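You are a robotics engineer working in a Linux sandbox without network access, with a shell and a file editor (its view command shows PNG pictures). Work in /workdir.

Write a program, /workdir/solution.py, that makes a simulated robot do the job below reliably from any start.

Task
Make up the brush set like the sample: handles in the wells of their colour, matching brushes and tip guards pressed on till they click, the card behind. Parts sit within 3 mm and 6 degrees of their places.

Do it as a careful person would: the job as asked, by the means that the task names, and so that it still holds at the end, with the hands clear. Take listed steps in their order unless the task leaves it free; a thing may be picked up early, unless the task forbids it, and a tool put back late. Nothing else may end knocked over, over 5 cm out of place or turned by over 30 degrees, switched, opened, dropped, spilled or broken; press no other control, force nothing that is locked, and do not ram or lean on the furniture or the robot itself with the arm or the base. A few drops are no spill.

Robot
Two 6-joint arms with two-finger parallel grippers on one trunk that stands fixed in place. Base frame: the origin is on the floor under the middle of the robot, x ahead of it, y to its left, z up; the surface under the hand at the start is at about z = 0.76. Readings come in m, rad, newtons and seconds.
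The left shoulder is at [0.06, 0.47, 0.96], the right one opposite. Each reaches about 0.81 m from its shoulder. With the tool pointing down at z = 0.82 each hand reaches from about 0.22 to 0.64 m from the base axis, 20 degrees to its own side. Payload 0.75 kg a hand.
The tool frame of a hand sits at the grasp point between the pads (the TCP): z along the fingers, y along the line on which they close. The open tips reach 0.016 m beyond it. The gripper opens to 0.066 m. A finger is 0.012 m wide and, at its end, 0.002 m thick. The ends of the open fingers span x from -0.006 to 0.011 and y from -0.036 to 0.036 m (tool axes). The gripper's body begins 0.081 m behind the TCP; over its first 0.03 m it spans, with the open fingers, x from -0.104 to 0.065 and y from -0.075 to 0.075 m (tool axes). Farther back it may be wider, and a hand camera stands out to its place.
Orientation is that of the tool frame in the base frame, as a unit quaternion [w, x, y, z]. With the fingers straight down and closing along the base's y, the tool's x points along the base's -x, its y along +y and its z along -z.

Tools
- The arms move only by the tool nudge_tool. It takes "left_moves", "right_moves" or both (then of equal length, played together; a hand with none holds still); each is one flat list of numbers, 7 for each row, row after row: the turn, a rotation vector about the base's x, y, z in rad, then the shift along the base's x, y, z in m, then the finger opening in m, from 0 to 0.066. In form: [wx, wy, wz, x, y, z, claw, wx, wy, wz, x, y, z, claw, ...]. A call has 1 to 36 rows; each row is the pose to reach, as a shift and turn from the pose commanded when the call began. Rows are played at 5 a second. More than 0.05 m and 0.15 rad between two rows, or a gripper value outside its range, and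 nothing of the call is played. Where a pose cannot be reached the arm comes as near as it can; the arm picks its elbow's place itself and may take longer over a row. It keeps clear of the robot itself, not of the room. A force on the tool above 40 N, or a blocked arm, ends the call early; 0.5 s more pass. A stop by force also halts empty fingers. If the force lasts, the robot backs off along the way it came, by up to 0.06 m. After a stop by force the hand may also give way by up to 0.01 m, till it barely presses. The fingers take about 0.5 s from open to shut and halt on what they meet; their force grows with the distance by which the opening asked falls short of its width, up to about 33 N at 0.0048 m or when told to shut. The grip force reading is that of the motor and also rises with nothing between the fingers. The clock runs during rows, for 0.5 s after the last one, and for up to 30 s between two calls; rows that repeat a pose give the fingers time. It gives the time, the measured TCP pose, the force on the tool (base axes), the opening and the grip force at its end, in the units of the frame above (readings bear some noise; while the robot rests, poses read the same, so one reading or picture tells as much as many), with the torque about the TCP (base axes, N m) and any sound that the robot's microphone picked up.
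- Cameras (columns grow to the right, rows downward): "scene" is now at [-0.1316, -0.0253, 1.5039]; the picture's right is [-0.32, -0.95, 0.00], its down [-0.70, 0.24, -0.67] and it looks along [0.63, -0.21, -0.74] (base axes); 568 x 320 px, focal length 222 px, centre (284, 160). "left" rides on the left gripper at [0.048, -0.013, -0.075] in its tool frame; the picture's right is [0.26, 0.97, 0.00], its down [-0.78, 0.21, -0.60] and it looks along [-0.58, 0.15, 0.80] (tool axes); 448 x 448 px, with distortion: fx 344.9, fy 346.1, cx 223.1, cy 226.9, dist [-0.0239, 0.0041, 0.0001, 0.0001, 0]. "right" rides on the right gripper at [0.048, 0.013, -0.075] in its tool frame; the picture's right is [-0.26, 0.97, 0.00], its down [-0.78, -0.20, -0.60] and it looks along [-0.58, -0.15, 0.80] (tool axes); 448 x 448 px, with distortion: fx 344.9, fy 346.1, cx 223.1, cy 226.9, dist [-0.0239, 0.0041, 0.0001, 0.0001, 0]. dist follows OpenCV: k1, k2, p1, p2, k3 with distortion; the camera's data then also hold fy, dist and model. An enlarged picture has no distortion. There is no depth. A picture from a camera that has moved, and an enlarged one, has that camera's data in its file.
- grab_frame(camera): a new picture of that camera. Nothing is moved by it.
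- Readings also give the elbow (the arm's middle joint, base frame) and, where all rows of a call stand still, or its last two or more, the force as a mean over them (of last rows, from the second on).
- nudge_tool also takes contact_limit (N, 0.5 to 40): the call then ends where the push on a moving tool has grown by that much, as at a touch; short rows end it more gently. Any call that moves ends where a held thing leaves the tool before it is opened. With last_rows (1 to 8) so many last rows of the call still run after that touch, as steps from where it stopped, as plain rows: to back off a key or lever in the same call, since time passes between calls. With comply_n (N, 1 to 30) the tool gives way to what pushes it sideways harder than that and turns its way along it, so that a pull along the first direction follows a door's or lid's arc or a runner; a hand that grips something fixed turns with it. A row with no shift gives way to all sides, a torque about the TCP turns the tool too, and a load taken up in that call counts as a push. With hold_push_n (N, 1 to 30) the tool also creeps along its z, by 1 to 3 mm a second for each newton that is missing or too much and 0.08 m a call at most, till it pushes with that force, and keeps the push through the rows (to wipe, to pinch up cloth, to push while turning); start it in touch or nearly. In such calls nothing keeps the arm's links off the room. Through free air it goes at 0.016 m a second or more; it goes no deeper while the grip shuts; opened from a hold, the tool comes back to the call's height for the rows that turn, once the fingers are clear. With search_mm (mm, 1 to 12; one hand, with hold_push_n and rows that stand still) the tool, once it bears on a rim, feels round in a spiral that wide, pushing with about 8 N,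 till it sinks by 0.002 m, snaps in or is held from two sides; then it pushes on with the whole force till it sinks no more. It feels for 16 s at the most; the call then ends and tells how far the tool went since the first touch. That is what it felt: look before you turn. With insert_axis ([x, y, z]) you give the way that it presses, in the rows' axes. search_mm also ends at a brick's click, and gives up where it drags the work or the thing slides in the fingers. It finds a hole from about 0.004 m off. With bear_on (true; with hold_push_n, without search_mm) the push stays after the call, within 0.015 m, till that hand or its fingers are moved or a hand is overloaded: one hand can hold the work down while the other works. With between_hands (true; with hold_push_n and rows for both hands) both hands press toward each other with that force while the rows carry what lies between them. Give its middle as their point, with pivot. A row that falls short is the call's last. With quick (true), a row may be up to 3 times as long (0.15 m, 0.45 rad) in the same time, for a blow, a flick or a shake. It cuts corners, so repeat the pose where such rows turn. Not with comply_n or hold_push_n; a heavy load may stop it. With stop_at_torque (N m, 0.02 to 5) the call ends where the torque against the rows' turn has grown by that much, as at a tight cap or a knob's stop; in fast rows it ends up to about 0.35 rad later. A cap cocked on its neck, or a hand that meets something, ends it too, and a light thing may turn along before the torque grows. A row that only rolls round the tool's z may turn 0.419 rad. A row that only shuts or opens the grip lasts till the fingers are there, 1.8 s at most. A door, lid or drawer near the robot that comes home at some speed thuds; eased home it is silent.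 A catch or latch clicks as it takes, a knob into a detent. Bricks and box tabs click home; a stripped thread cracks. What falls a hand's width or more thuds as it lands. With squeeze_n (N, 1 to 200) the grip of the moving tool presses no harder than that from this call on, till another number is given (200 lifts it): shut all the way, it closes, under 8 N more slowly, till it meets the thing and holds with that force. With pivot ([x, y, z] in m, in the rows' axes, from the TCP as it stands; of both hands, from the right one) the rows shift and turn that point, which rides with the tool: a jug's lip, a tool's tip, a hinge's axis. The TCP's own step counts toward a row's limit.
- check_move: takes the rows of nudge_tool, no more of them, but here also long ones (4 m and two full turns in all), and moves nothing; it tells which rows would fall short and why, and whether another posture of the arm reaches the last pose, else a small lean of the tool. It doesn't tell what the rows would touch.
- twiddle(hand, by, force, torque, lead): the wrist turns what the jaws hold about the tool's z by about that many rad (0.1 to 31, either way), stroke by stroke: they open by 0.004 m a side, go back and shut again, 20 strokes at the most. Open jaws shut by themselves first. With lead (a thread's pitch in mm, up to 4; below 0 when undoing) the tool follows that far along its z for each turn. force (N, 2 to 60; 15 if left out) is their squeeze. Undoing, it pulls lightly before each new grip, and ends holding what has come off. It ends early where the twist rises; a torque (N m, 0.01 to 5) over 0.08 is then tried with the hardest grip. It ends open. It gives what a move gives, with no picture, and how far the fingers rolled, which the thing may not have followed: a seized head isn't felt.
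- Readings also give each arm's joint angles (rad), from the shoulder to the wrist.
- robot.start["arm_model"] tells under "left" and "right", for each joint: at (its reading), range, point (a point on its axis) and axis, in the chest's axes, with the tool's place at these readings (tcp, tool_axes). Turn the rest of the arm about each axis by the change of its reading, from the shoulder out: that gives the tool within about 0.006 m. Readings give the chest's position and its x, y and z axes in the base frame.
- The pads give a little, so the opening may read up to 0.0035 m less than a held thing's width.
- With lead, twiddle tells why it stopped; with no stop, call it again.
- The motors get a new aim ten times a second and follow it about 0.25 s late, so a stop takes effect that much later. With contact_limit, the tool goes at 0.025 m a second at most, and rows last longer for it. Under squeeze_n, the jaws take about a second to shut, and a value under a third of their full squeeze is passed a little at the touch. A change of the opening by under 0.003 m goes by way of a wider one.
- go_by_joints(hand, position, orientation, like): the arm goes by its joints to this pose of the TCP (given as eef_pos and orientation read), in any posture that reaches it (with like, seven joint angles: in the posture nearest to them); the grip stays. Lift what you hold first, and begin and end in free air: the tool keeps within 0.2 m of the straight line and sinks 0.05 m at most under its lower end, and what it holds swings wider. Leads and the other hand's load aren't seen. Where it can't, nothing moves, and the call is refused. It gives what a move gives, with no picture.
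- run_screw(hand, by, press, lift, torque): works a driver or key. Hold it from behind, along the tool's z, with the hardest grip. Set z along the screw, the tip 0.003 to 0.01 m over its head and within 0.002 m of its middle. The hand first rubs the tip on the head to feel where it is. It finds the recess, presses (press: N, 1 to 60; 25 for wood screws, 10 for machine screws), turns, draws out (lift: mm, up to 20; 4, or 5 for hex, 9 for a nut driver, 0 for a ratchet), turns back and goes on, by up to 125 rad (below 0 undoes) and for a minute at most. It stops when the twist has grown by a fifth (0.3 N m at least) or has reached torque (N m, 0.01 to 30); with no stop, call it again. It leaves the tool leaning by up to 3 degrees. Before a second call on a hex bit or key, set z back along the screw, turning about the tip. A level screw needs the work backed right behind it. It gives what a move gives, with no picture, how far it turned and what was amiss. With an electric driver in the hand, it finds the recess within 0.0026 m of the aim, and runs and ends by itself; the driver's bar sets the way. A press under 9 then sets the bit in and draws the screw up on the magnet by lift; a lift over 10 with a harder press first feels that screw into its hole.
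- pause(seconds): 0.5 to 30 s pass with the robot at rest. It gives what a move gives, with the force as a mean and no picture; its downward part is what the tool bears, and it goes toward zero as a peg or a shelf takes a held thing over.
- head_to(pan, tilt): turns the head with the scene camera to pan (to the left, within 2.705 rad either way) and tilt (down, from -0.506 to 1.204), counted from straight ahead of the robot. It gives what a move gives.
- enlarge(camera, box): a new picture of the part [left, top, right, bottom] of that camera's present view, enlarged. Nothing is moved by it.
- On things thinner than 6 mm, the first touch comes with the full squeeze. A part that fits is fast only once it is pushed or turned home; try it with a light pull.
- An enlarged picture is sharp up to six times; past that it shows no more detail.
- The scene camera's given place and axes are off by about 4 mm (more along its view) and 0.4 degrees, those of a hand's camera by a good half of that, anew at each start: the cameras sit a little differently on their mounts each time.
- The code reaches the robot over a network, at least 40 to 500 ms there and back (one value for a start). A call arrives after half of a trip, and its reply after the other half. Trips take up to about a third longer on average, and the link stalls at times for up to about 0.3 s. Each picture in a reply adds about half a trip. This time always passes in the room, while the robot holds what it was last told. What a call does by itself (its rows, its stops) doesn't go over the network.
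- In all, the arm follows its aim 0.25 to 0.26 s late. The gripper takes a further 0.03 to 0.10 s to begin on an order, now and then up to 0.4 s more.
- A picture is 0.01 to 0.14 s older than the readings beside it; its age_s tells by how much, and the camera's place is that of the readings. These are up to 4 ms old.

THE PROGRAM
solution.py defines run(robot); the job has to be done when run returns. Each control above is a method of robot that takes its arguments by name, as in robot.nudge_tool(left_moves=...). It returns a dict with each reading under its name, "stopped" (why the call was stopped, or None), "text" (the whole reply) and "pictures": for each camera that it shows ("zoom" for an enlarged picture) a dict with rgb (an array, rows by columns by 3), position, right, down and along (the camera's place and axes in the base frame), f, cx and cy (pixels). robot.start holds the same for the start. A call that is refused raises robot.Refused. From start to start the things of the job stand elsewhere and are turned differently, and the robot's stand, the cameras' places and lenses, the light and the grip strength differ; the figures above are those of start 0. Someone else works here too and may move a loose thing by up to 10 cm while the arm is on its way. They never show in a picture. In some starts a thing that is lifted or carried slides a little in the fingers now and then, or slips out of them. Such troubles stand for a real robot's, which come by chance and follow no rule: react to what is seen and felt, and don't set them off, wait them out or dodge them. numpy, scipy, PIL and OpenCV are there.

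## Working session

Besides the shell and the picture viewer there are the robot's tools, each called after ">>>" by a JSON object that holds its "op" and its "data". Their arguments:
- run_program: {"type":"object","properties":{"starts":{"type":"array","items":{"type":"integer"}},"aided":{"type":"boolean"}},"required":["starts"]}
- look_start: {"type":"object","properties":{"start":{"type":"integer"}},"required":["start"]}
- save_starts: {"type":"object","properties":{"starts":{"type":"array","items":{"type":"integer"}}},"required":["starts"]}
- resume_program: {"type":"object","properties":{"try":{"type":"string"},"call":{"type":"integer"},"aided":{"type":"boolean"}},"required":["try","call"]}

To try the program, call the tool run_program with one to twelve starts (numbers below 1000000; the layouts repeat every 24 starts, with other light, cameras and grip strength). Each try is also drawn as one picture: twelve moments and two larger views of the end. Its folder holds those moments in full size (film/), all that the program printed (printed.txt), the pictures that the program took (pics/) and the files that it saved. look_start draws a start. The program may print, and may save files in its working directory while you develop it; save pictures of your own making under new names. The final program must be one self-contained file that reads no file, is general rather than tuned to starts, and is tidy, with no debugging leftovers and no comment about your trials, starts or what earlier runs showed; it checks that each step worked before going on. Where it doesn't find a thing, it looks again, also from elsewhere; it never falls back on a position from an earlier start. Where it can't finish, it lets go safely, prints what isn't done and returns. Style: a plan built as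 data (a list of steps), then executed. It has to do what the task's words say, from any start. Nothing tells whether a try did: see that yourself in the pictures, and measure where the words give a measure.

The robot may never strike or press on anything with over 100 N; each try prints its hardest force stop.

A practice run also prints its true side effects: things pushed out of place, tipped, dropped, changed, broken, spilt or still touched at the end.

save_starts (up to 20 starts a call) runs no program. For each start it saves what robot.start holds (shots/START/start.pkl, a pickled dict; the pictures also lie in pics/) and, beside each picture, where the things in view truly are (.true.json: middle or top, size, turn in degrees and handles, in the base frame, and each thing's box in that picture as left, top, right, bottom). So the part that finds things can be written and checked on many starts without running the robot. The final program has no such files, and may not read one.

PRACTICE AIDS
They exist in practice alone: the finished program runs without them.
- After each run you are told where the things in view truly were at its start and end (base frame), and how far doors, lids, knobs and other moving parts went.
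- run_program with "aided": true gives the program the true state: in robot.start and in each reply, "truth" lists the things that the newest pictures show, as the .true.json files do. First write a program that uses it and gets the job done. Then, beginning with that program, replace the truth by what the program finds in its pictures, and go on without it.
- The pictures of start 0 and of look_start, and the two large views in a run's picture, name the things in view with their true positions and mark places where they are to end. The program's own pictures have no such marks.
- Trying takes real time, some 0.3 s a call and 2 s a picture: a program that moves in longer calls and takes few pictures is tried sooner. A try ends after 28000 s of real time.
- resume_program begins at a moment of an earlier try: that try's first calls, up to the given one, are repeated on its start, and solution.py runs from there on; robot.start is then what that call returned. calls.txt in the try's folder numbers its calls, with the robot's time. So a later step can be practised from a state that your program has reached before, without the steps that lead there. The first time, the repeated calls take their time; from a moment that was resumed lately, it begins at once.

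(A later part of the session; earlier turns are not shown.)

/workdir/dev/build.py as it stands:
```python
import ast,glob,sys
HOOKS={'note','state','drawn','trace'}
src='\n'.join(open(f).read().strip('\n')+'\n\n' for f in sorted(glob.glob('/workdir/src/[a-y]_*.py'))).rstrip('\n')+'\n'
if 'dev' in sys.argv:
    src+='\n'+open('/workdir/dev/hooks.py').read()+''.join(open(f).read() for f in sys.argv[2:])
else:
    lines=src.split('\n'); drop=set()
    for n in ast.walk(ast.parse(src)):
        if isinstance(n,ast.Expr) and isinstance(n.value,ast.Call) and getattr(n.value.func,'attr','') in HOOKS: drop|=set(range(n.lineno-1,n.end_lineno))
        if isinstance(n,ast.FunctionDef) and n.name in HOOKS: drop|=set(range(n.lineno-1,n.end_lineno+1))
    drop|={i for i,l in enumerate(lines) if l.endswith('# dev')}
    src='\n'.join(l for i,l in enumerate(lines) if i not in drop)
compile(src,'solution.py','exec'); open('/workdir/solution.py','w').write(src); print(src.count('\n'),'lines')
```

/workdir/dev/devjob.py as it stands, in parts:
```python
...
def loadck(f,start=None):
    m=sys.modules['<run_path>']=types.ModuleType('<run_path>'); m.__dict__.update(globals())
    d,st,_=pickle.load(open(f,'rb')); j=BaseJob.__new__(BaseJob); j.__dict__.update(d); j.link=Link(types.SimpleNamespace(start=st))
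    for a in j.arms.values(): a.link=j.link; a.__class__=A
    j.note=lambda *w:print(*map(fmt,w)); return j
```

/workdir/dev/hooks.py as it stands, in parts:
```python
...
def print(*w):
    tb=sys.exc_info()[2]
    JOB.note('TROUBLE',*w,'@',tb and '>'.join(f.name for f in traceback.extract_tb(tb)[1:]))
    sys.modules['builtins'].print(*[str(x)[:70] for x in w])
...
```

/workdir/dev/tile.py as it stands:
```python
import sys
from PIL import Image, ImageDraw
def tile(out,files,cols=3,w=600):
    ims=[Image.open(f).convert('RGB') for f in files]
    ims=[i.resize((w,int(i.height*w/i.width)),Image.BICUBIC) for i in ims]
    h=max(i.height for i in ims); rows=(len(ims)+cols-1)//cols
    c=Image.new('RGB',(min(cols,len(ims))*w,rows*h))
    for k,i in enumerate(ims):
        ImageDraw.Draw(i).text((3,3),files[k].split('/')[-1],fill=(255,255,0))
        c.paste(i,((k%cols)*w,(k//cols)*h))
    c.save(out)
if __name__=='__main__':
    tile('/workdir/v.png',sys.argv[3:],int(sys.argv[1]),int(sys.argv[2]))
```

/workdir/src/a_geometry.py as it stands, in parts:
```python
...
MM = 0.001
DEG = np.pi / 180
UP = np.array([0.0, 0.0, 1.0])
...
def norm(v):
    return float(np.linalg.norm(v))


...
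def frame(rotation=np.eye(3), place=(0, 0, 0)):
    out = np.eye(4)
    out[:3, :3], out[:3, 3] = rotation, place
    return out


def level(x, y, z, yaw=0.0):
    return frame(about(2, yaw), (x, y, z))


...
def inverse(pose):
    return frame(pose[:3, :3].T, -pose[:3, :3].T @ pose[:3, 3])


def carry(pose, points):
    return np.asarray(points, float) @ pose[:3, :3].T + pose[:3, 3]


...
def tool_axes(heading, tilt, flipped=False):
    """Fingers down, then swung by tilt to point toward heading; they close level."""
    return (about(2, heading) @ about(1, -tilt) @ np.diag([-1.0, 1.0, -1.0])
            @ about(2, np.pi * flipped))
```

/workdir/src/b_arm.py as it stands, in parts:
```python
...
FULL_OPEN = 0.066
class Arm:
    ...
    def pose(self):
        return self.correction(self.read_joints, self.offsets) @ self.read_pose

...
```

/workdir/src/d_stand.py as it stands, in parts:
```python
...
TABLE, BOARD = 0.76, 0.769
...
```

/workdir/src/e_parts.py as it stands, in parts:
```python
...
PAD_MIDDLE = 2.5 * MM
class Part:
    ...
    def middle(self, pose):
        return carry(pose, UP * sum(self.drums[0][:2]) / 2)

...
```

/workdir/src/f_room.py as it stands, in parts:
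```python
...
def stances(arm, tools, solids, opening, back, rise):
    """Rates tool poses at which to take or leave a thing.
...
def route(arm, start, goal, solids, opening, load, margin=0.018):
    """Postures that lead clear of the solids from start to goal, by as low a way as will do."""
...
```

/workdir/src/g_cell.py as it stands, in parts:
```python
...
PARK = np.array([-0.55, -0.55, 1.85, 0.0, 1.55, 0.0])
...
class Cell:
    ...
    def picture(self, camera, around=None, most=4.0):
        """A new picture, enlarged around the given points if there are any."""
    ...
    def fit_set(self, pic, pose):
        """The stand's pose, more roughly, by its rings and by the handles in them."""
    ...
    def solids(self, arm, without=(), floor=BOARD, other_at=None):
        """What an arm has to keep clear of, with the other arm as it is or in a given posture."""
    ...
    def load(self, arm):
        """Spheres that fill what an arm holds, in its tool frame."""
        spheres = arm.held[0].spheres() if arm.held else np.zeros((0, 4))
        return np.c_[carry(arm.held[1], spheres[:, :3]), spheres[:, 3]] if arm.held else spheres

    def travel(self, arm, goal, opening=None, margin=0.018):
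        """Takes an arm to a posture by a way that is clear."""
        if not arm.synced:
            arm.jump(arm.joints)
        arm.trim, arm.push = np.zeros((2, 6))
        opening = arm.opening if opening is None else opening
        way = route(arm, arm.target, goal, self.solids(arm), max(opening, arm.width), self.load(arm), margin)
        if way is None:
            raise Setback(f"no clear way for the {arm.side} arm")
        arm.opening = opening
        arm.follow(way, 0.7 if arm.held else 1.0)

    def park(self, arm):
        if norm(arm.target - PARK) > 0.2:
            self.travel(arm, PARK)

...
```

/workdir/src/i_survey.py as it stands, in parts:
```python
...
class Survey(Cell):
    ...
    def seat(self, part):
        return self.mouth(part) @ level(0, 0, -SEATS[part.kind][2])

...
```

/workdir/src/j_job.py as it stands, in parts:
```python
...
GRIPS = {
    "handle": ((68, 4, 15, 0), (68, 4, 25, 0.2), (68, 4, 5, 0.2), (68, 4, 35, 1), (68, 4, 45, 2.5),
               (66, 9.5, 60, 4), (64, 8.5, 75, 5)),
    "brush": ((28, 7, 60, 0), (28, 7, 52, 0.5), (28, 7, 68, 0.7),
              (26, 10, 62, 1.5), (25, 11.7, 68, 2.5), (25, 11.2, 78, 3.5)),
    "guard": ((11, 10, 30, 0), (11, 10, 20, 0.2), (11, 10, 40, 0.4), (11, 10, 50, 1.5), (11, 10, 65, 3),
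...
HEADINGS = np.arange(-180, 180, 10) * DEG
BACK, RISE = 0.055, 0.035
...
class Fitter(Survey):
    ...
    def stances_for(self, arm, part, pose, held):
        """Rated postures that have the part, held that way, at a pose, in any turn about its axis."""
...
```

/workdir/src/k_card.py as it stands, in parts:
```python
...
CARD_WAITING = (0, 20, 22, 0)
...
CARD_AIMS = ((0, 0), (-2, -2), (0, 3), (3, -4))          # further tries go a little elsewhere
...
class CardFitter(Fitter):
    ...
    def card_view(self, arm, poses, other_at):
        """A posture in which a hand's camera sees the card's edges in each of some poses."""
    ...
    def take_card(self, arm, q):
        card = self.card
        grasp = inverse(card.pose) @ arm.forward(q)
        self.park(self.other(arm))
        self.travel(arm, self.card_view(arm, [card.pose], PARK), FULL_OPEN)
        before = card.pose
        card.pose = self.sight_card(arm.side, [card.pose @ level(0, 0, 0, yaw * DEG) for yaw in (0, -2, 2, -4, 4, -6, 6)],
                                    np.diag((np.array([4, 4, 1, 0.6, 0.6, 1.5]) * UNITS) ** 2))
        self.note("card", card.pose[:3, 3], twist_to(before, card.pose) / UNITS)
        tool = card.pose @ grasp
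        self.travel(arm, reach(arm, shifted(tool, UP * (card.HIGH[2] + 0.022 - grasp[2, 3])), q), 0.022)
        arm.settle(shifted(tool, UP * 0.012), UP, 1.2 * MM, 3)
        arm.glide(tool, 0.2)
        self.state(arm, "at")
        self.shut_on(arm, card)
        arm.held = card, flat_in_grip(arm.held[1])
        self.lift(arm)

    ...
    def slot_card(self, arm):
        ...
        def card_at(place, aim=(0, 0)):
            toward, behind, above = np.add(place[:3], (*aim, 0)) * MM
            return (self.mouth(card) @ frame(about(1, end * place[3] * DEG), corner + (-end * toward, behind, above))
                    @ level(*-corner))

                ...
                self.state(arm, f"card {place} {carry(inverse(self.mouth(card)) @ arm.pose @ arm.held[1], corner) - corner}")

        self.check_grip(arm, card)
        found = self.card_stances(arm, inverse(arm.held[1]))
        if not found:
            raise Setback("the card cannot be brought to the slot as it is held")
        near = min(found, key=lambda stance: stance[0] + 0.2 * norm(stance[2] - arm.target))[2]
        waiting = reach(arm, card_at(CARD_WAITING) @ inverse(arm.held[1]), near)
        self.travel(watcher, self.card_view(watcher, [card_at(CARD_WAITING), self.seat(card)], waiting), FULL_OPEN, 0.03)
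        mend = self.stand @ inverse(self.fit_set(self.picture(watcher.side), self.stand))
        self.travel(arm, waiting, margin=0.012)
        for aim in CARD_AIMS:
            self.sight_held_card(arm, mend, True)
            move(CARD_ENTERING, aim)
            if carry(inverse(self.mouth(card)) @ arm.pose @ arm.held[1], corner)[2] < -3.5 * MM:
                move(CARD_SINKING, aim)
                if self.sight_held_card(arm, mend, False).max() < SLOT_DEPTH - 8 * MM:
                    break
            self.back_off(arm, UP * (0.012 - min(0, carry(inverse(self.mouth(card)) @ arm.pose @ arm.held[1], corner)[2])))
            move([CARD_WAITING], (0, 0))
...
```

```bash
cd /workdir/dev; cat ed.py; cat lg.sh; python3 - <<'E'
from ed import *
import inspect
s=open('/workdir/src/k_card.py').read()
old=s[s.index("        self.travel(watcher, self.card_view(watcher, [card_at(CARD_WAITING)"):s.index("        for aim in CARD_AIMS:")]
new='''        post = self.card_view(watcher, [card_at(CARD_WAITING), self.seat(card)], waiting)
        self.travel(watcher, post, FULL_OPEN, 0.03)
        mend = self.stand @ inverse(self.fit_set(self.picture(watcher.side), self.stand))
        if self.way_to(arm, waiting, arm.opening, 0.012) is None:
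            self.park(watcher)
        self.travel(arm, waiting, margin=0.012)
        if norm(watcher.target - post) > 0.01:
            self.travel(watcher, post, FULL_OPEN, 0.03)
'''
s=s.replace(old,new).replace("        before = card.pose\n","        before = card.pose  # dev\n")
open('/workdir/src/k_card.py','w').write(s)
s=open('/workdir/src/g_cell.py').read()
s=s.replace('''    def travel(self, arm, goal, opening=None, margin=0.018):''','''    def way_to(self, arm, goal, opening, margin):
        return route(arm, arm.target, goal, self.solids(arm), max(opening, arm.width), self.load(arm), margin)

    def travel(self, arm, goal, opening=None, margin=0.018):''').replace("        way = route(arm, arm.target, goal, self.solids(arm), max(opening, arm.width), self.load(arm), margin)\n","        way = self.way_to(arm, goal, opening, margin)\n")
open('/workdir/src/g_cell.py','w').write(s)
E
python3 build.py dev
```

```text
def sub(f,a,b,n=1):
    f='/workdir/'+f; s=open(f).read(); assert a in s,(f,a); open(f,'w').write(s.replace(a,b) if n==0 else s.replace(a,b,n))
def between(f,a,b,new):
    f='/workdir/'+f; s=open(f).read(); i=s.index(a); j=s.index(b,i+1) if b else len(s); open(f,'w').write(s[:i]+new+s[j:])
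#!/bin/bash
# lg.sh RUN FROMPATTERN EXCLUDE
sed -n "/$2/,\$p" /workdir/runs/$1/log.txt | grep -v "^ *File\|^    \|view \|settle\|CHECK${3:+\\|$3}" | sed 's/  */ /g; s/err \[\([^,]*,[^,]*,[^,]*\),[^]]*\]/e[\1]/' | cut -c1-150
2287 lines
```

>>> {"op": "run_program", "data": {"starts": [0,13,17,1]}}

```text
start 0: the program ran to its end; ended at 785 s after 463 calls; force stops 0; side effects: none; picture: runs/017_start0/film.png
truly, at the start (base frame, m): empty brush stand middle [0.407, -0.146, 0.778], turned 155.0 degrees; red handle middle [0.454, 0.103, 0.809], turned -90.0 degrees; yellow handle middle [0.455, 0.211, 0.809], turned -90.0 degrees; green handle middle [0.454, 0.049, 0.809], turned -90.0 degrees; blue handle middle [0.455, 0.157, 0.809], turned -90.0 degrees; header card middle [0.501, -0.406, 0.826], turned -82.0 degrees; thin nylon brush middle [0.389, -0.394, 0.837], turned -82.0 degrees; red tip guard middle [0.365, 0.065, 0.777], turned 93.0 degrees; slim nylon brush middle [0.403, -0.501, 0.837], turned -82.0 degrees; yellow tip guard middle [0.379, 0.172, 0.777], turned -46.0 degrees; medium nylon brush middle [0.381, -0.341, 0.837], turned -82.0 degrees; green tip guard middle [0.36, 0.212, 0.777], turned -90.0 degrees; thick nylon brush middle [0.396, -0.448, 0.837], turned -82.0 degrees; blue tip guard middle [0.359, 0.104, 0.777], turned -90.0 degrees; brush board middle [0.442, -0.414, 0.772], turned -82.0 degrees; handle board middle [0.409, 0.13, 0.77], turned -90.0 degrees
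truly, at the end (base frame, m): empty brush stand middle [0.407, -0.146, 0.778], turned 155.0 degrees; red handle middle [0.477, -0.166, 0.808], turned -73.0 degrees; yellow handle middle [0.434, -0.146, 0.808], turned 157.0 degrees; green handle middle [0.391, -0.127, 0.808], turned -14.0 degrees; blue handle middle [0.346, -0.106, 0.808], turned -74.0 degrees; header card middle [0.398, -0.166, 0.825], turned 155.0 degrees; thin nylon brush middle [0.477, -0.166, 0.901], turned 34.0 degrees; red tip guard middle [0.477, -0.166, 0.968], turned 69.0 degrees; slim nylon brush middle [0.434, -0.146, 0.901], turned -34.0 degrees; yellow tip guard middle [0.434, -0.146, 0.968], turned -21.0 degrees; medium nylon brush middle [0.391, -0.127, 0.901], turned -15.0 degrees; green tip guard middle [0.391, -0.127, 0.968], turned -76.0 degrees; thick nylon brush middle [0.346, -0.106, 0.901], turned -64.0 degrees; blue tip guard middle [0.346, -0.106, 0.968], turned -147.0 degrees
truly, parts that move: bench drawer slides from 0 (shut) to 250 (open) mm: 0 at the start, 0 to 0 on the way, 0 at the end; black feeder lever turns from 0 (shut) to 8 (open) degrees: -0 at the start, -0 to -0 on the way, -0 at the end; hook spindle turns from 0 (shut) to 360 (open) degrees: 0 at the start, 0 to 0 on the way, 0 at the end; blue rod lock knob turns from 0 (shut) to 120 (open) degrees: -0 at the start, -0 to -0 on the way, -0 at the end
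the right arm was stopped: out of reach

start 13: the program ran to its end; ended at 774 s after 433 calls; force stops 0; side effects: none; picture: runs/017_start13/film.png
truly, at the start (base frame, m): empty brush stand middle [0.364, -0.129, 0.778], turned -91.0 degrees; red handle middle [0.502, 0.085, 0.809], turned -89.0 degrees; yellow handle middle [0.5, 0.193, 0.809], turned -89.0 degrees; green handle middle [0.504, 0.031, 0.809], turned -89.0 degrees; blue handle middle [0.501, 0.139, 0.809], turned -89.0 degrees; header card middle [0.485, -0.406, 0.826], turned -84.0 degrees; thin nylon brush middle [0.373, -0.392, 0.837], turned -84.0 degrees; red tip guard middle [0.399, 0.037, 0.777], turned 12.0 degrees; slim nylon brush middle [0.385, -0.499, 0.837], turned -84.0 degrees; yellow tip guard middle [0.406, 0.137, 0.777], turned -89.0 degrees; medium nylon brush middle [0.367, -0.338, 0.837], turned -84.0 degrees; thick nylon brush middle [0.303, -0.497, 0.777], turned 110.0 degrees; blue tip guard middle [0.407, 0.083, 0.777], turned -89.0 degrees; brush board middle [0.426, -0.413, 0.772], turned -84.0 degrees; handle board middle [0.457, 0.111, 0.77], turned -89.0 degrees; dotted arm cloth middle [0.61, -0.292, 0.766], its own corners [[0.547, -0.159, 0.763], [0.575, -0.431, 0.763], [0.58, -0.432, 0.769], [0.553, -0.161, 0.769]], 53% lying open
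truly, at the end (base frame, m): empty brush stand middle [0.364, -0.129, 0.778], turned -91.0 degrees; red handle middle [0.356, -0.057, 0.808], turned -101.0 degrees; yellow handle middle [0.354, -0.105, 0.808], turned -142.0 degrees; green handle middle [0.353, -0.153, 0.808], turned -40.0 degrees; blue handle middle [0.352, -0.201, 0.808], turned -112.0 degrees; header card middle [0.387, -0.129, 0.826], turned -91.0 degrees; thin nylon brush middle [0.356, -0.057, 0.901], turned -66.0 degrees; red tip guard middle [0.356, -0.057, 0.968], turned 20.0 degrees; slim nylon brush middle [0.354, -0.105, 0.901], turned 167.0 degrees; yellow tip guard middle [0.354, -0.105, 0.968], turned -55.0 degrees; medium nylon brush middle [0.353, -0.153, 0.901], turned -42.0 degrees; green tip guard middle [0.353, -0.153, 0.968], turned -173.0 degrees; thick nylon brush middle [0.352, -0.201, 0.901], turned -76.0 degrees; blue tip guard middle [0.352, -0.201, 0.968], turned -100.0 degrees; brush board middle [0.43, -0.413, 0.772], turned -83.0 degrees
truly, parts that move: bench drawer slides from 0 (shut) to 250 (open) mm: 0 at the start, 0 to 0 on the way, 0 at the end; black feeder lever turns from 0 (shut) to 8 (open) degrees: -0 at the start, -0 to -0 on the way, -0 at the end; picker slide slides from 0 (shut) to 22 (open) mm: -0 at the start, -0 to -0 on the way, -0 at the end; blue rod lock knob turns from 0 (shut) to 120 (open) degrees: -0 at the start, -0 to -0 on the way, -0 at the end

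start 17: the program ran to its end; ended at 771 s after 438 calls; force stops 0; side effects: none; picture: runs/017_start17/film.png
truly, at the start (base frame, m): empty brush stand middle [0.479, -0.146, 0.778], turned -93.0 degrees; red handle middle [0.468, 0.144, 0.809], turned -81.0 degrees; yellow handle middle [0.452, 0.251, 0.809], turned -81.0 degrees; green handle middle [0.467, 0.118, 0.809], turned -55.0 degrees; blue handle middle [0.46, 0.197, 0.809], turned -81.0 degrees; header card middle [0.491, -0.438, 0.826], turned -99.0 degrees; thin nylon brush middle [0.387, -0.394, 0.837], turned -99.0 degrees; red tip guard middle [0.382, 0.077, 0.777], turned -81.0 degrees; slim nylon brush middle [0.37, -0.501, 0.837], turned -99.0 degrees; yellow tip guard middle [0.352, 0.164, 0.777], turned -59.0 degrees; medium nylon brush middle [0.395, -0.341, 0.837], turned -99.0 degrees; green tip guard middle [0.358, 0.237, 0.777], turned -81.0 degrees; thick nylon brush middle [0.397, -0.53, 0.787], turned 167.0 degrees; blue tip guard middle [0.374, 0.13, 0.777], turned -81.0 degrees; handle board middle [0.42, 0.164, 0.77], turned -81.0 degrees; half-bald tube brush middle [0.61, 0.015, 0.768], turned -90.0 degrees
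truly, at the end (base frame, m): empty brush stand middle [0.479, -0.146, 0.778], turned -93.0 degrees; red handle middle [0.473, -0.073, 0.808], turned -48.0 degrees; yellow handle middle [0.47, -0.122, 0.808], turned -93.0 degrees; green handle middle [0.467, -0.17, 0.808], turned -8.0 degrees; blue handle middle [0.464, -0.218, 0.808], turned -115.0 degrees; header card middle [0.492, -0.438, 0.826], turned -99.0 degrees; thin nylon brush middle [0.473, -0.073, 0.901], turned -92.0 degrees; slim nylon brush middle [0.47, -0.122, 0.901], turned -152.0 degrees; medium nylon brush middle [0.467, -0.17, 0.901], turned -92.0 degrees; thick nylon brush middle [0.397, -0.53, 0.787], turned 167.0 degrees; brush board middle [0.433, -0.428, 0.772], turned -99.0 degrees
truly, parts that move: bench drawer slides from 0 (shut) to 250 (open) mm: 0 at the start, 0 to 0 on the way, 0 at the end; black feeder lever turns from 0 (shut) to 8 (open) degrees: -0 at the start, -0 to -0 on the way, -0 at the end; blue rod lock knob turns from 0 (shut) to 120 (open) degrees: -0 at the start, -0 to -0 on the way, -0 at the end; green start button slides from 0 (shut) to 3 (open) mm: -0 at the start, -0 to -0 on the way, -0 at the end
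no hand can get at the blue brush
no hand can get at the blue brush
no hand can get at the blue brush
no hand can get at the blue brush
no hand can get at the blue brush
no hand can get at the blue brush
no hand can get at the blue brush
no hand can get at the blue brush
no hand can get at the blue brush
no hand can get at the blue brush
no hand can get at the blue brush
no hand can get at the blue brush
no hand can get at the blue brush
no hand can get at the blue brush
no hand can get at the blue brush
no hand can get at the blue brush
not done: press the brushes into the handles
not done: press the tip guards onto the brushes
not done: stand the card in the slot behind them

start 1: the program ran to its end; ended at 872 s after 447 calls; force stops 0; side effects: none; picture: runs/017_start1/film.png
truly, at the start (base frame, m): empty brush stand middle [0.444, -0.119, 0.778], turned -42.0 degrees; red handle middle [0.469, 0.091, 0.809], turned -89.0 degrees; yellow handle middle [0.467, 0.199, 0.809], turned -89.0 degrees; green handle middle [0.47, 0.037, 0.809], turned -89.0 degrees; blue handle middle [0.468, 0.145, 0.809], turned -89.0 degrees; header card middle [0.461, -0.378, 0.826], turned -91.0 degrees; thin nylon brush middle [0.351, -0.349, 0.837], turned -91.0 degrees; red tip guard middle [0.375, 0.035, 0.777], turned -89.0 degrees; slim nylon brush middle [0.349, -0.457, 0.837], turned -91.0 degrees; yellow tip guard middle [0.373, 0.143, 0.777], turned -89.0 degrees; medium nylon brush middle [0.353, -0.295, 0.837], turned -91.0 degrees; green tip guard middle [0.372, 0.197, 0.777], turned -89.0 degrees; thick nylon brush middle [0.35, -0.403, 0.837], turned -91.0 degrees; blue tip guard middle [0.374, 0.089, 0.777], turned -89.0 degrees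; handle board middle [0.424, 0.117, 0.77], turned -89.0 degrees; bench drawer middle [0.408, -0.07, 0.669], slid to 0.0 (shut 0.0, open 0.25)
truly, at the end (base frame, m): empty brush stand middle [0.444, -0.119, 0.778], turned -42.0 degrees; red handle middle [0.384, -0.079, 0.808], turned -71.0 degrees; yellow handle middle [0.419, -0.111, 0.808], turned -60.0 degrees; green handle middle [0.455, -0.145, 0.808], turned -143.0 degrees; blue handle middle [0.49, -0.176, 0.808], turned 140.0 degrees; header card middle [0.459, -0.103, 0.826], turned -42.0 degrees; thin nylon brush middle [0.384, -0.079, 0.901], turned -33.0 degrees; red tip guard middle [0.384, -0.079, 0.968], turned -101.0 degrees; slim nylon brush middle [0.419, -0.111, 0.901], turned -123.0 degrees; yellow tip guard middle [0.419, -0.111, 0.968], turned -111.0 degrees; medium nylon brush middle [0.455, -0.145, 0.901], turned 47.0 degrees; green tip guard middle [0.455, -0.145, 0.968], turned -180.0 degrees; thick nylon brush middle [0.49, -0.176, 0.901], turned -93.0 degrees; blue tip guard middle [0.49, -0.176, 0.968], turned -101.0 degrees
truly, parts that move: bench drawer slides from 0 (shut) to 250 (open) mm: 0 at the start, 0 to 0 on the way, 0 at the end; black feeder lever turns from 0 (shut) to 8 (open) degrees: -0 at the start, -0 to -0 on the way, -0 at the end; blue rod lock knob turns from 0 (shut) to 120 (open) degrees: -0 at the start, -0 to -0 on the way, -0 at the end; picker slide slides from 0 (shut) to 22 (open) mm: -0 at the start, -0 to -0 on the way, -0 at the end
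```

View /workdir/runs/017_start13/film.png

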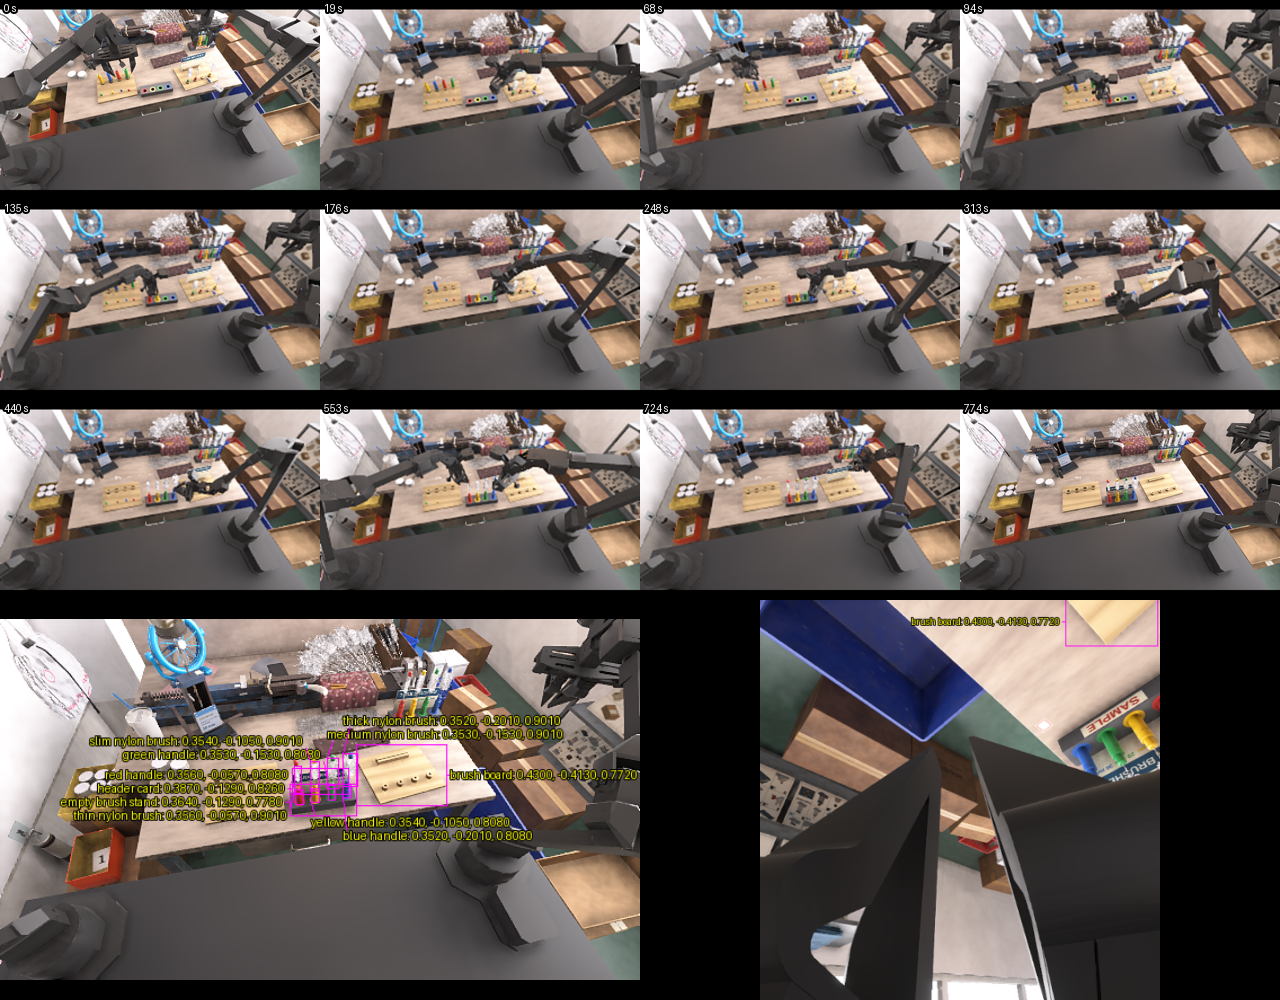

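```bash
cd /workdir; cat > NOTES.md.new <<'E'
E
rm NOTES.md.new; cp -r src /tmp/src_017; for r in 0 13 17 1; do echo == $r; grep -c . runs/017_start$r/log.txt; grep "TROUBLE\|SURVEY\|  >" runs/017_start$r/log.txt | grep -v "heard: snap" | sed 's/  */ /g' | cut -c1-220 | head -14; done
```

```text
== 0
421
 0.0 #0 SURVEY
 46.9 #29 SURVEY
 275.1 #178 SURVEY
 427.3 #265 > nudge_tool None right hand out of reach, approached as far as the arm can: row 30 (row 30: the arm can't take that pose from this posture; short by 0.012 m and 0.017 rad)
 427.3 #265 TROUBLE the right arm was stopped: out of reach @ fit_next>grasp>travel>follow>play
 430.1 #267 SURVEY
 484.2 #303 SURVEY
 685.8 #424 SURVEY
 767.4 #456 SURVEY
== 13
386
 0.0 #0 SURVEY
 56.9 #31 SURVEY
 261.9 #156 SURVEY
 451.7 #261 SURVEY
 690.5 #396 SURVEY
 757.8 #427 SURVEY
== 17
514
 0.0 #0 SURVEY
 54.6 #31 SURVEY
 310.2 #184 SURVEY
 465.8 #269 TROUBLE no hand can get at the blue brush @ fit_next
 469.0 #271 SURVEY
 486.6 #281 TROUBLE no hand can get at the blue brush @ fit_next
 490.0 #283 SURVEY
 507.7 #293 TROUBLE no hand can get at the blue brush @ fit_next
 511.1 #295 SURVEY
 529.4 #305 TROUBLE no hand can get at the blue brush @ fit_next
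 531.3 #306 SURVEY
 549.5 #316 TROUBLE no hand can get at the blue brush @ fit_next
 551.5 #317 SURVEY
 568.9 #327 TROUBLE no hand can get at the blue brush @ fit_next
== 1
400
 0.0 #0 SURVEY
 57.9 #31 SURVEY
 281.9 #159 SURVEY
 487.1 #266 SURVEY
 759.8 #407 SURVEY
 854.0 #441 SURVEY
```

```bash
cd /workdir; sed -n '/#184 SURVEY/,/#283 SURVEY/p' runs/017_start17/log.txt | grep -v "settle\|CHECK\|  at \|  shut\|  up \|over\|enter\|press\|down" | sed 's/  */ /g' | cut -c1-170 | tail -42; ls runs/017_start17/fits | tail -90 | head -40 | tr '\n' ' '; ls runs/017_start17/*.pkl
```

```text
 357.8 #212 plan red brush right 1.626 [0.7,0.5,2.6,1.1,-1.0,-0.1] None
 361.8 #214 sight red brush [0.3847,-0.3901,0.7703] [-0.7,0.2,1.3,0.0,-0.1,0.0] 0.8791
 369.3 #219 sight red brush [0.3849,-0.3902,0.7700] [-0.2,0.1,-0.2,0.2,0.1,0.0] 0.9383
 374.6 #223 held red brush [-0.3,0.6,-0.3,0.5,0.8,-0.8] 0.0125 0.9394
 382.7 #225 held red brush [0.2,-0.0,0.7,0.2,-0.7,-0.3] 0.0125 0.9365
 382.7 #225 sight red handle [0.4719,-0.0709,0.7661] [1.8,-0.7,0.5,-0.6,-0.4,-0.1] 0.8571
 385.0 #227 held red brush [-0.3,0.0,0.1,-0.1,-0.1,0.2] 0.0125 0.873
 385.0 #227 sight red handle [0.4719,-0.0706,0.7662] [-0.0,0.4,0.1,-0.0,0.0,0.0] 0.5417
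 395.2 #233 > nudge_tool None heard: snap
 400.6 #238 sight red brush [0.4702,-0.0692,0.8325] [-0.2,0.4,-0.6,0.0,0.2,-0.0] 0.8471
 400.6 #238 fitted red brush [-0.9,1.0,0.3,0.2,-0.0,-29.6]
 400.6 #238 plan yellow brush right 4.635 [-0.6,0.5,2.7,-1.2,-1.0,0.0] None
 411.4 #241 sight yellow brush [0.3680,-0.4984,0.7707] [-0.4,-2.0,1.7,-0.3,-0.1,0.0] 0.9775
 419.0 #246 sight yellow brush [0.3678,-0.4982,0.7706] [-0.7,0.0,0.0,-0.1,0.1,0.0] 0.9398
 424.2 #250 held yellow brush [0.1,0.1,0.1,0.2,0.7,-0.2] 0.0125 1
 437.4 #253 held yellow brush [0.8,-0.4,0.0,-0.1,0.9,0.2] 0.0125 0.942
 437.4 #253 sight yellow handle [0.4673,-0.1184,0.7667] [0.2,0.5,-1.0,0.0,0.0,-0.0] 0.8171
 440.1 #255 held yellow brush [-0.4,-0.1,-0.1,-0.2,0.1,0.2] 0.0125 0.942
 440.1 #255 sight yellow handle [0.4677,-0.1186,0.7666] [0.3,-0.2,-0.1,0.0,0.0,-0.0] 0.45
 447.5 #260 > nudge_tool None heard: snap
 452.9 #265 sight yellow brush [0.4665,-0.1174,0.8328] [-0.1,-0.4,-0.4,0.1,0.0,0.0] 0.8837
 452.9 #265 fitted yellow brush [-1.2,1.0,0.1,0.0,0.2,-39.6]
 452.9 #265 plan None None 40 None None
 460.9 #267 found blue brush [0.3911,-0.4608,0.7741] False 0 0.9878
 465.8 #269 sight blue brush [0.3903,-0.4609,0.7735] [0.2,-0.1,-0.2,-1.6,-0.2,-0.3] 0.875
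 465.8 #269 plan None None 40 None None
 465.8 #269 TROUBLE no hand can get at the blue brush @ fit_next
 469.0 #271 SURVEY
 474.3 #276 stand score 3.122
 474.3 #277 set [-0.3,0.6,1.2,0.2,0.2,0.2] 0.7988
 474.3 #277 found blue brush [0.3884,-0.4625,0.7741] False 0 0.8143
 474.3 #277 found blue guard [0.3719,0.1344,0.7690] True 0 0.6548
 474.3 #277 found red guard [0.3804,0.0811,0.7690] True 0 0.7951
 474.3 #277 found yellow guard [0.3487,0.1685,0.7690] True 0 0.835
 474.3 #277 found green guard [0.3550,0.2415,0.7690] True 0 0.697
 474.3 #277 spots [0.3240,0.0000,0.7690] [0.3240,-0.0360,0.7690] [0.3960,0.0000,0.7690] [0.3240,-0.0720,0.7690] [0.3900,-0.0360,0.7690]
 474.3 #277 plan None None 40 None None
 481.7 #279 found blue brush [0.3908,-0.4611,0.7741] False 0 0.9859
 486.6 #281 sight blue brush [0.3902,-0.4611,0.7739] [-0.2,-0.1,0.3,-0.5,-1.2,0.1] 0.8447
 486.6 #281 plan None None 40 None None
 486.6 #281 TROUBLE no hand can get at the blue brush @ fit_next
 490.0 #283 SURVEY
088_277.jpg 089_277.jpg 090_277.jpg 091_277.jpg 092_279.jpg 093_281.jpg 094_289.jpg 095_289.jpg 096_289.jpg 097_289.jpg 098_291.jpg 099_293.jpg 100_301.jpg 101_301.jpg 102_301.jpg 103_301.jpg 104_303.jpg 105_305.jpg 106_312.jpg 107_312.jpg 108_312.jpg 109_312.jpg 110_314.jpg 111_316.jpg 112_323.jpg 113_323.jpg 114_323.jpg 115_323.jpg 116_325.jpg 117_327.jpg 118_334.jpg 119_334.jpg 120_334.jpg 121_334.jpg 122_336.jpg 123_338.jpg 124_345.jpg 125_345.jpg 126_345.jpg 127_345.jpg runs/017_start17/ck_0.pkl
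runs/017_start17/ck_107.pkl
runs/017_start17/ck_142.pkl
runs/017_start17/ck_160.pkl
runs/017_start17/ck_184.pkl
runs/017_start17/ck_189.pkl
runs/017_start17/ck_212.pkl
runs/017_start17/ck_238.pkl
runs/017_start17/ck_265.pkl
runs/017_start17/ck_269.pkl
runs/017_start17/ck_271.pkl
runs/017_start17/ck_277.pkl
runs/017_start17/ck_281.pkl
runs/017_start17/ck_283.pkl
runs/017_start17/ck_289.pkl
runs/017_start17/ck_293.pkl
runs/017_start17/ck_295.pkl
runs/017_start17/ck_301.pkl
runs/017_start17/ck_305.pkl
runs/017_start17/ck_306.pkl
runs/017_start17/ck_31.pkl
runs/017_start17/ck_312.pkl
runs/017_start17/ck_316.pkl
runs/017_start17/ck_317.pkl
runs/017_start17/ck_323.pkl
runs/017_start17/ck_327.pkl
runs/017_start17/ck_328.pkl
runs/017_start17/ck_334.pkl
runs/017_start17/ck_338.pkl
runs/017_start17/ck_339.pkl
runs/017_start17/ck_345.pkl
runs/017_start17/ck_349.pkl
runs/017_start17/ck_35.pkl
runs/017_start17/ck_350.pkl
runs/017_start17/ck_356.pkl
runs/017_start17/ck_360.pkl
runs/017_start17/ck_361.pkl
runs/017_start17/ck_367.pkl
runs/017_start17/ck_371.pkl
runs/017_start17/ck_372.pkl
runs/017_start17/ck_378.pkl
runs/017_start17/ck_382.pkl
runs/017_start17/ck_383.pkl
runs/017_start17/ck_389.pkl
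runs/017_start17/ck_393.pkl
runs/017_start17/ck_394.pkl
runs/017_start17/ck_400.pkl
runs/017_start17/ck_404.pkl
runs/017_start17/ck_405.pkl
runs/017_start17/ck_411.pkl
runs/017_start17/ck_415.pkl
runs/017_start17/ck_416.pkl
runs/017_start17/ck_422.pkl
runs/017_start17/ck_426.pkl
runs/017_start17/ck_427.pkl
runs/017_start17/ck_433.pkl
runs/017_start17/ck_437.pkl
runs/017_start17/ck_62.pkl
runs/017_start17/ck_87.pkl
```

```bash
cd /workdir; d=runs/017_start17/fits; python3 dev/tile.py 2 640 $d/092_279.jpg $d/093_281.jpg $d/091_277.jpg $d/088_277.jpg; cat dev/core.py
```

```text
import glob,pickle,json,sys,time
for _f in sorted(glob.glob('/workdir/src/[a-y]_*.py')): exec(compile(open(_f).read(),_f,'exec'))
np.set_printoptions(linewidth=200,suppress=True,precision=4)
class Fake:
    def __init__(s,n): s.start=pickle.load(open(f'/workdir/shots/{n}/start.pkl','rb'))
def truth(s):
    T={}
    for c in('scene','left','right'):
        for t in json.load(open(f'/workdir/shots/{s}/pics/000_{c}.true.json'))['things']: T[t['name']]=t
    return T
```

View /workdir/v.png

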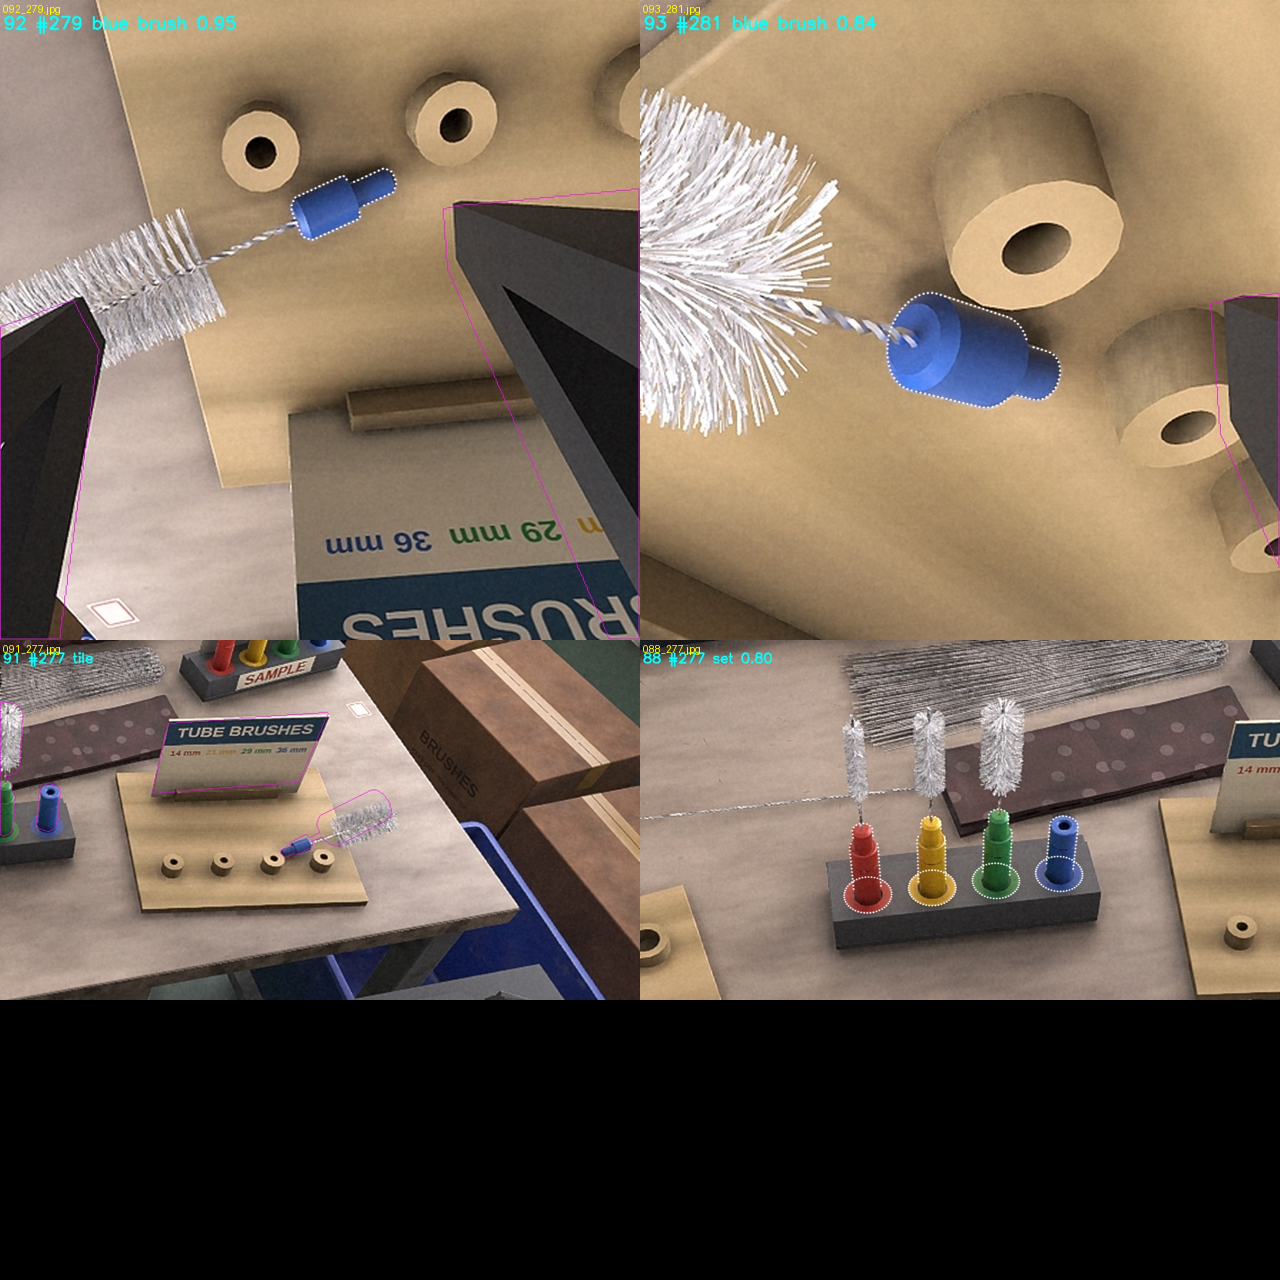

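```bash
cd /workdir/dev; cat > t20.py <<'E'
from devjob import *
j=loadck('/workdir/runs/017_start17/ck_281.pkl'); p=j.parts['brush','blue']; arm=j.arms['right']
print(p.pose)
for s in j.sockets: print('socket',carry(inverse(p.pose),s[0][:3,3])/MM,s[1:])
for height,depth,tilt,cost in GRIPS['brush']+((21,11.5,80,0),(21,11.5,90,0),(21,11.5,70,0),(21,13,80,0),(45,12,90,0)):
    axes=tool_axes(0,tilt*DEG); held=inverse(frame(axes,UP*height*MM-axes@(PAD_MIDDLE,0,depth*MM)))
    tools=[p.pose@level(0,0,0,h)@inverse(held) for h in HEADINGS]
    floor=min(p.middle(p.pose)[2]-p.radius,BOARD)-MM
    out=[]
    for op in (.030,.024,.020):
        st=stances(arm,tools,j.solids(arm,[p],floor,PARK),op,BACK,RISE); out.append((len(st),round(st[0][0],1) if st else None))
    k=j.sockets; j.sockets=[]; st=stances(arm,tools,j.solids(arm,[p],floor,PARK),.03,BACK,RISE); j.sockets=k
    print(height,depth,tilt,out,'nosock',len(st),st and round(st[0][0],1),'seat',[round(c,1) for c,_,_ in j.stances_for(arm,p,j.seat(p),held)[:2]])
E
python3 t20.py
```

```text
[[ 0.0248  0.9967  0.0778  0.3902]
 [-0.1893  0.0811 -0.9786 -0.4611]
 [-0.9816  0.0096  0.1907  0.7739]
 [ 0.      0.      0.      1.    ]]
socket [-108.5946  125.8879 -590.941 ] ((0, 0, 0.013), 0.015)
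socket [-129.0499  116.6786 -695.795 ] ((0, 0, 0.013), 0.015)
socket [-118.8288  122.9037 -643.4835] ((0, 0, 0.013), 0.015)
socket [ -8.7558   0.8689 -70.6261] ((0, 0, 0.015), 0.01)
socket [ 10.9126 -24.6636  31.9226] ((0, 0, 0.015), 0.01)
socket [ -18.5495   14.0327 -121.7115] ((0, 0, 0.015), 0.01)
28 7 60 [(0, None), (0, None), (0, None)] nosock 2 3.5 seat [np.float64(0.8), np.float64(0.8)]
28 7 52 [(0, None), (0, None), (0, None)] nosock 2 3.9 seat [np.float64(0.9), np.float64(1.0)]
28 7 68 [(0, None), (0, None), (0, None)] nosock 2 3.7 seat [np.float64(0.7), np.float64(0.9)]
26 10 62 [(0, None), (0, None), (0, None)] nosock 4 0.1 seat [np.float64(0.6), np.float64(0.6)]
25 11.7 68 [(0, None), (0, None), (0, None)] nosock 6 0.1 seat [np.float64(0.4), np.float64(0.5)]
25 11.2 78 [(0, None), (0, None), (0, None)] nosock 2 0.6 seat [np.float64(0.5), np.float64(0.5)]
21 11.5 80 [(0, None), (0, None), (1, np.float64(1.8))] nosock 2 0.8 seat [np.float64(0.5), np.float64(0.5)]
21 11.5 90 [(0, None), (0, None), (4, np.float64(0.8))] nosock 4 0.8 seat [np.float64(0.6), np.float64(0.6)]
21 11.5 70 [(0, None), (0, None), (1, np.float64(2.9))] nosock 3 0.2 seat [np.float64(0.5), np.float64(0.5)]
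21 13 80 [(0, None), (0, None), (2, np.float64(0.7))] nosock 2 0.7 seat [np.float64(0.5), np.float64(0.5)]
45 12 90 [(0, None), (0, None), (2, np.float64(2.1))] nosock 5 0.7 seat [np.float64(0.5), np.float64(0.6)]
```

```bash
cd /workdir; grep -n "#26[0-9] " runs/017_start0/log.txt | sed 's/  */ /g' | cut -c1-170 | tail -12; grep -n "^265\|^ *265" runs/017_start0/calls.txt | cut -c1-300; ls runs/017_start0 | head -30 | tr '\n' ' '; ls runs/017_start0/ck_26*
```

```text
254: 418.5 #264 sight blue brush [0.3508,-0.1042,0.8354] [0.1,0.1,0.6,-0.2,0.1,0.0] 0.9451
255: 418.5 #264 fitted blue brush [-0.5,-0.5,0.5,-0.4,0.1,0.3]
256: 418.5 #264 CHECKPOINT
257: 418.5 #264 plan yellow brush right 3.362 [-0.5,0.5,2.6,-0.8,-1.0,0.0] None
258: 427.3 #265 > nudge_tool None right hand out of reach, approached as far as the arm can: row 30 (row 30: the arm can't take that pose from this posture; short by 0.01
259: 427.3 #265 TROUBLE the right arm was stopped: out of reach @ fit_next>grasp>travel>follow>play
260: 430.1 #267 CHECKPOINT
261: 430.1 #267 SURVEY
265:265 427.3 s nudge_tool
calls.txt ck_0.pkl ck_109.pkl ck_133.pkl ck_151.pkl ck_178.pkl ck_183.pkl ck_209.pkl ck_235.pkl ck_264.pkl ck_267.pkl ck_273.pkl ck_277.pkl ck_29.pkl ck_303.pkl ck_308.pkl ck_33.pkl ck_339.pkl ck_367.pkl ck_393.pkl ck_424.pkl ck_438.pkl ck_456.pkl ck_83.pkl film film.png fits log.txt pics printed.txt runs/017_start0/ck_264.pkl
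runs/017_start0/ck_267.pkl
```

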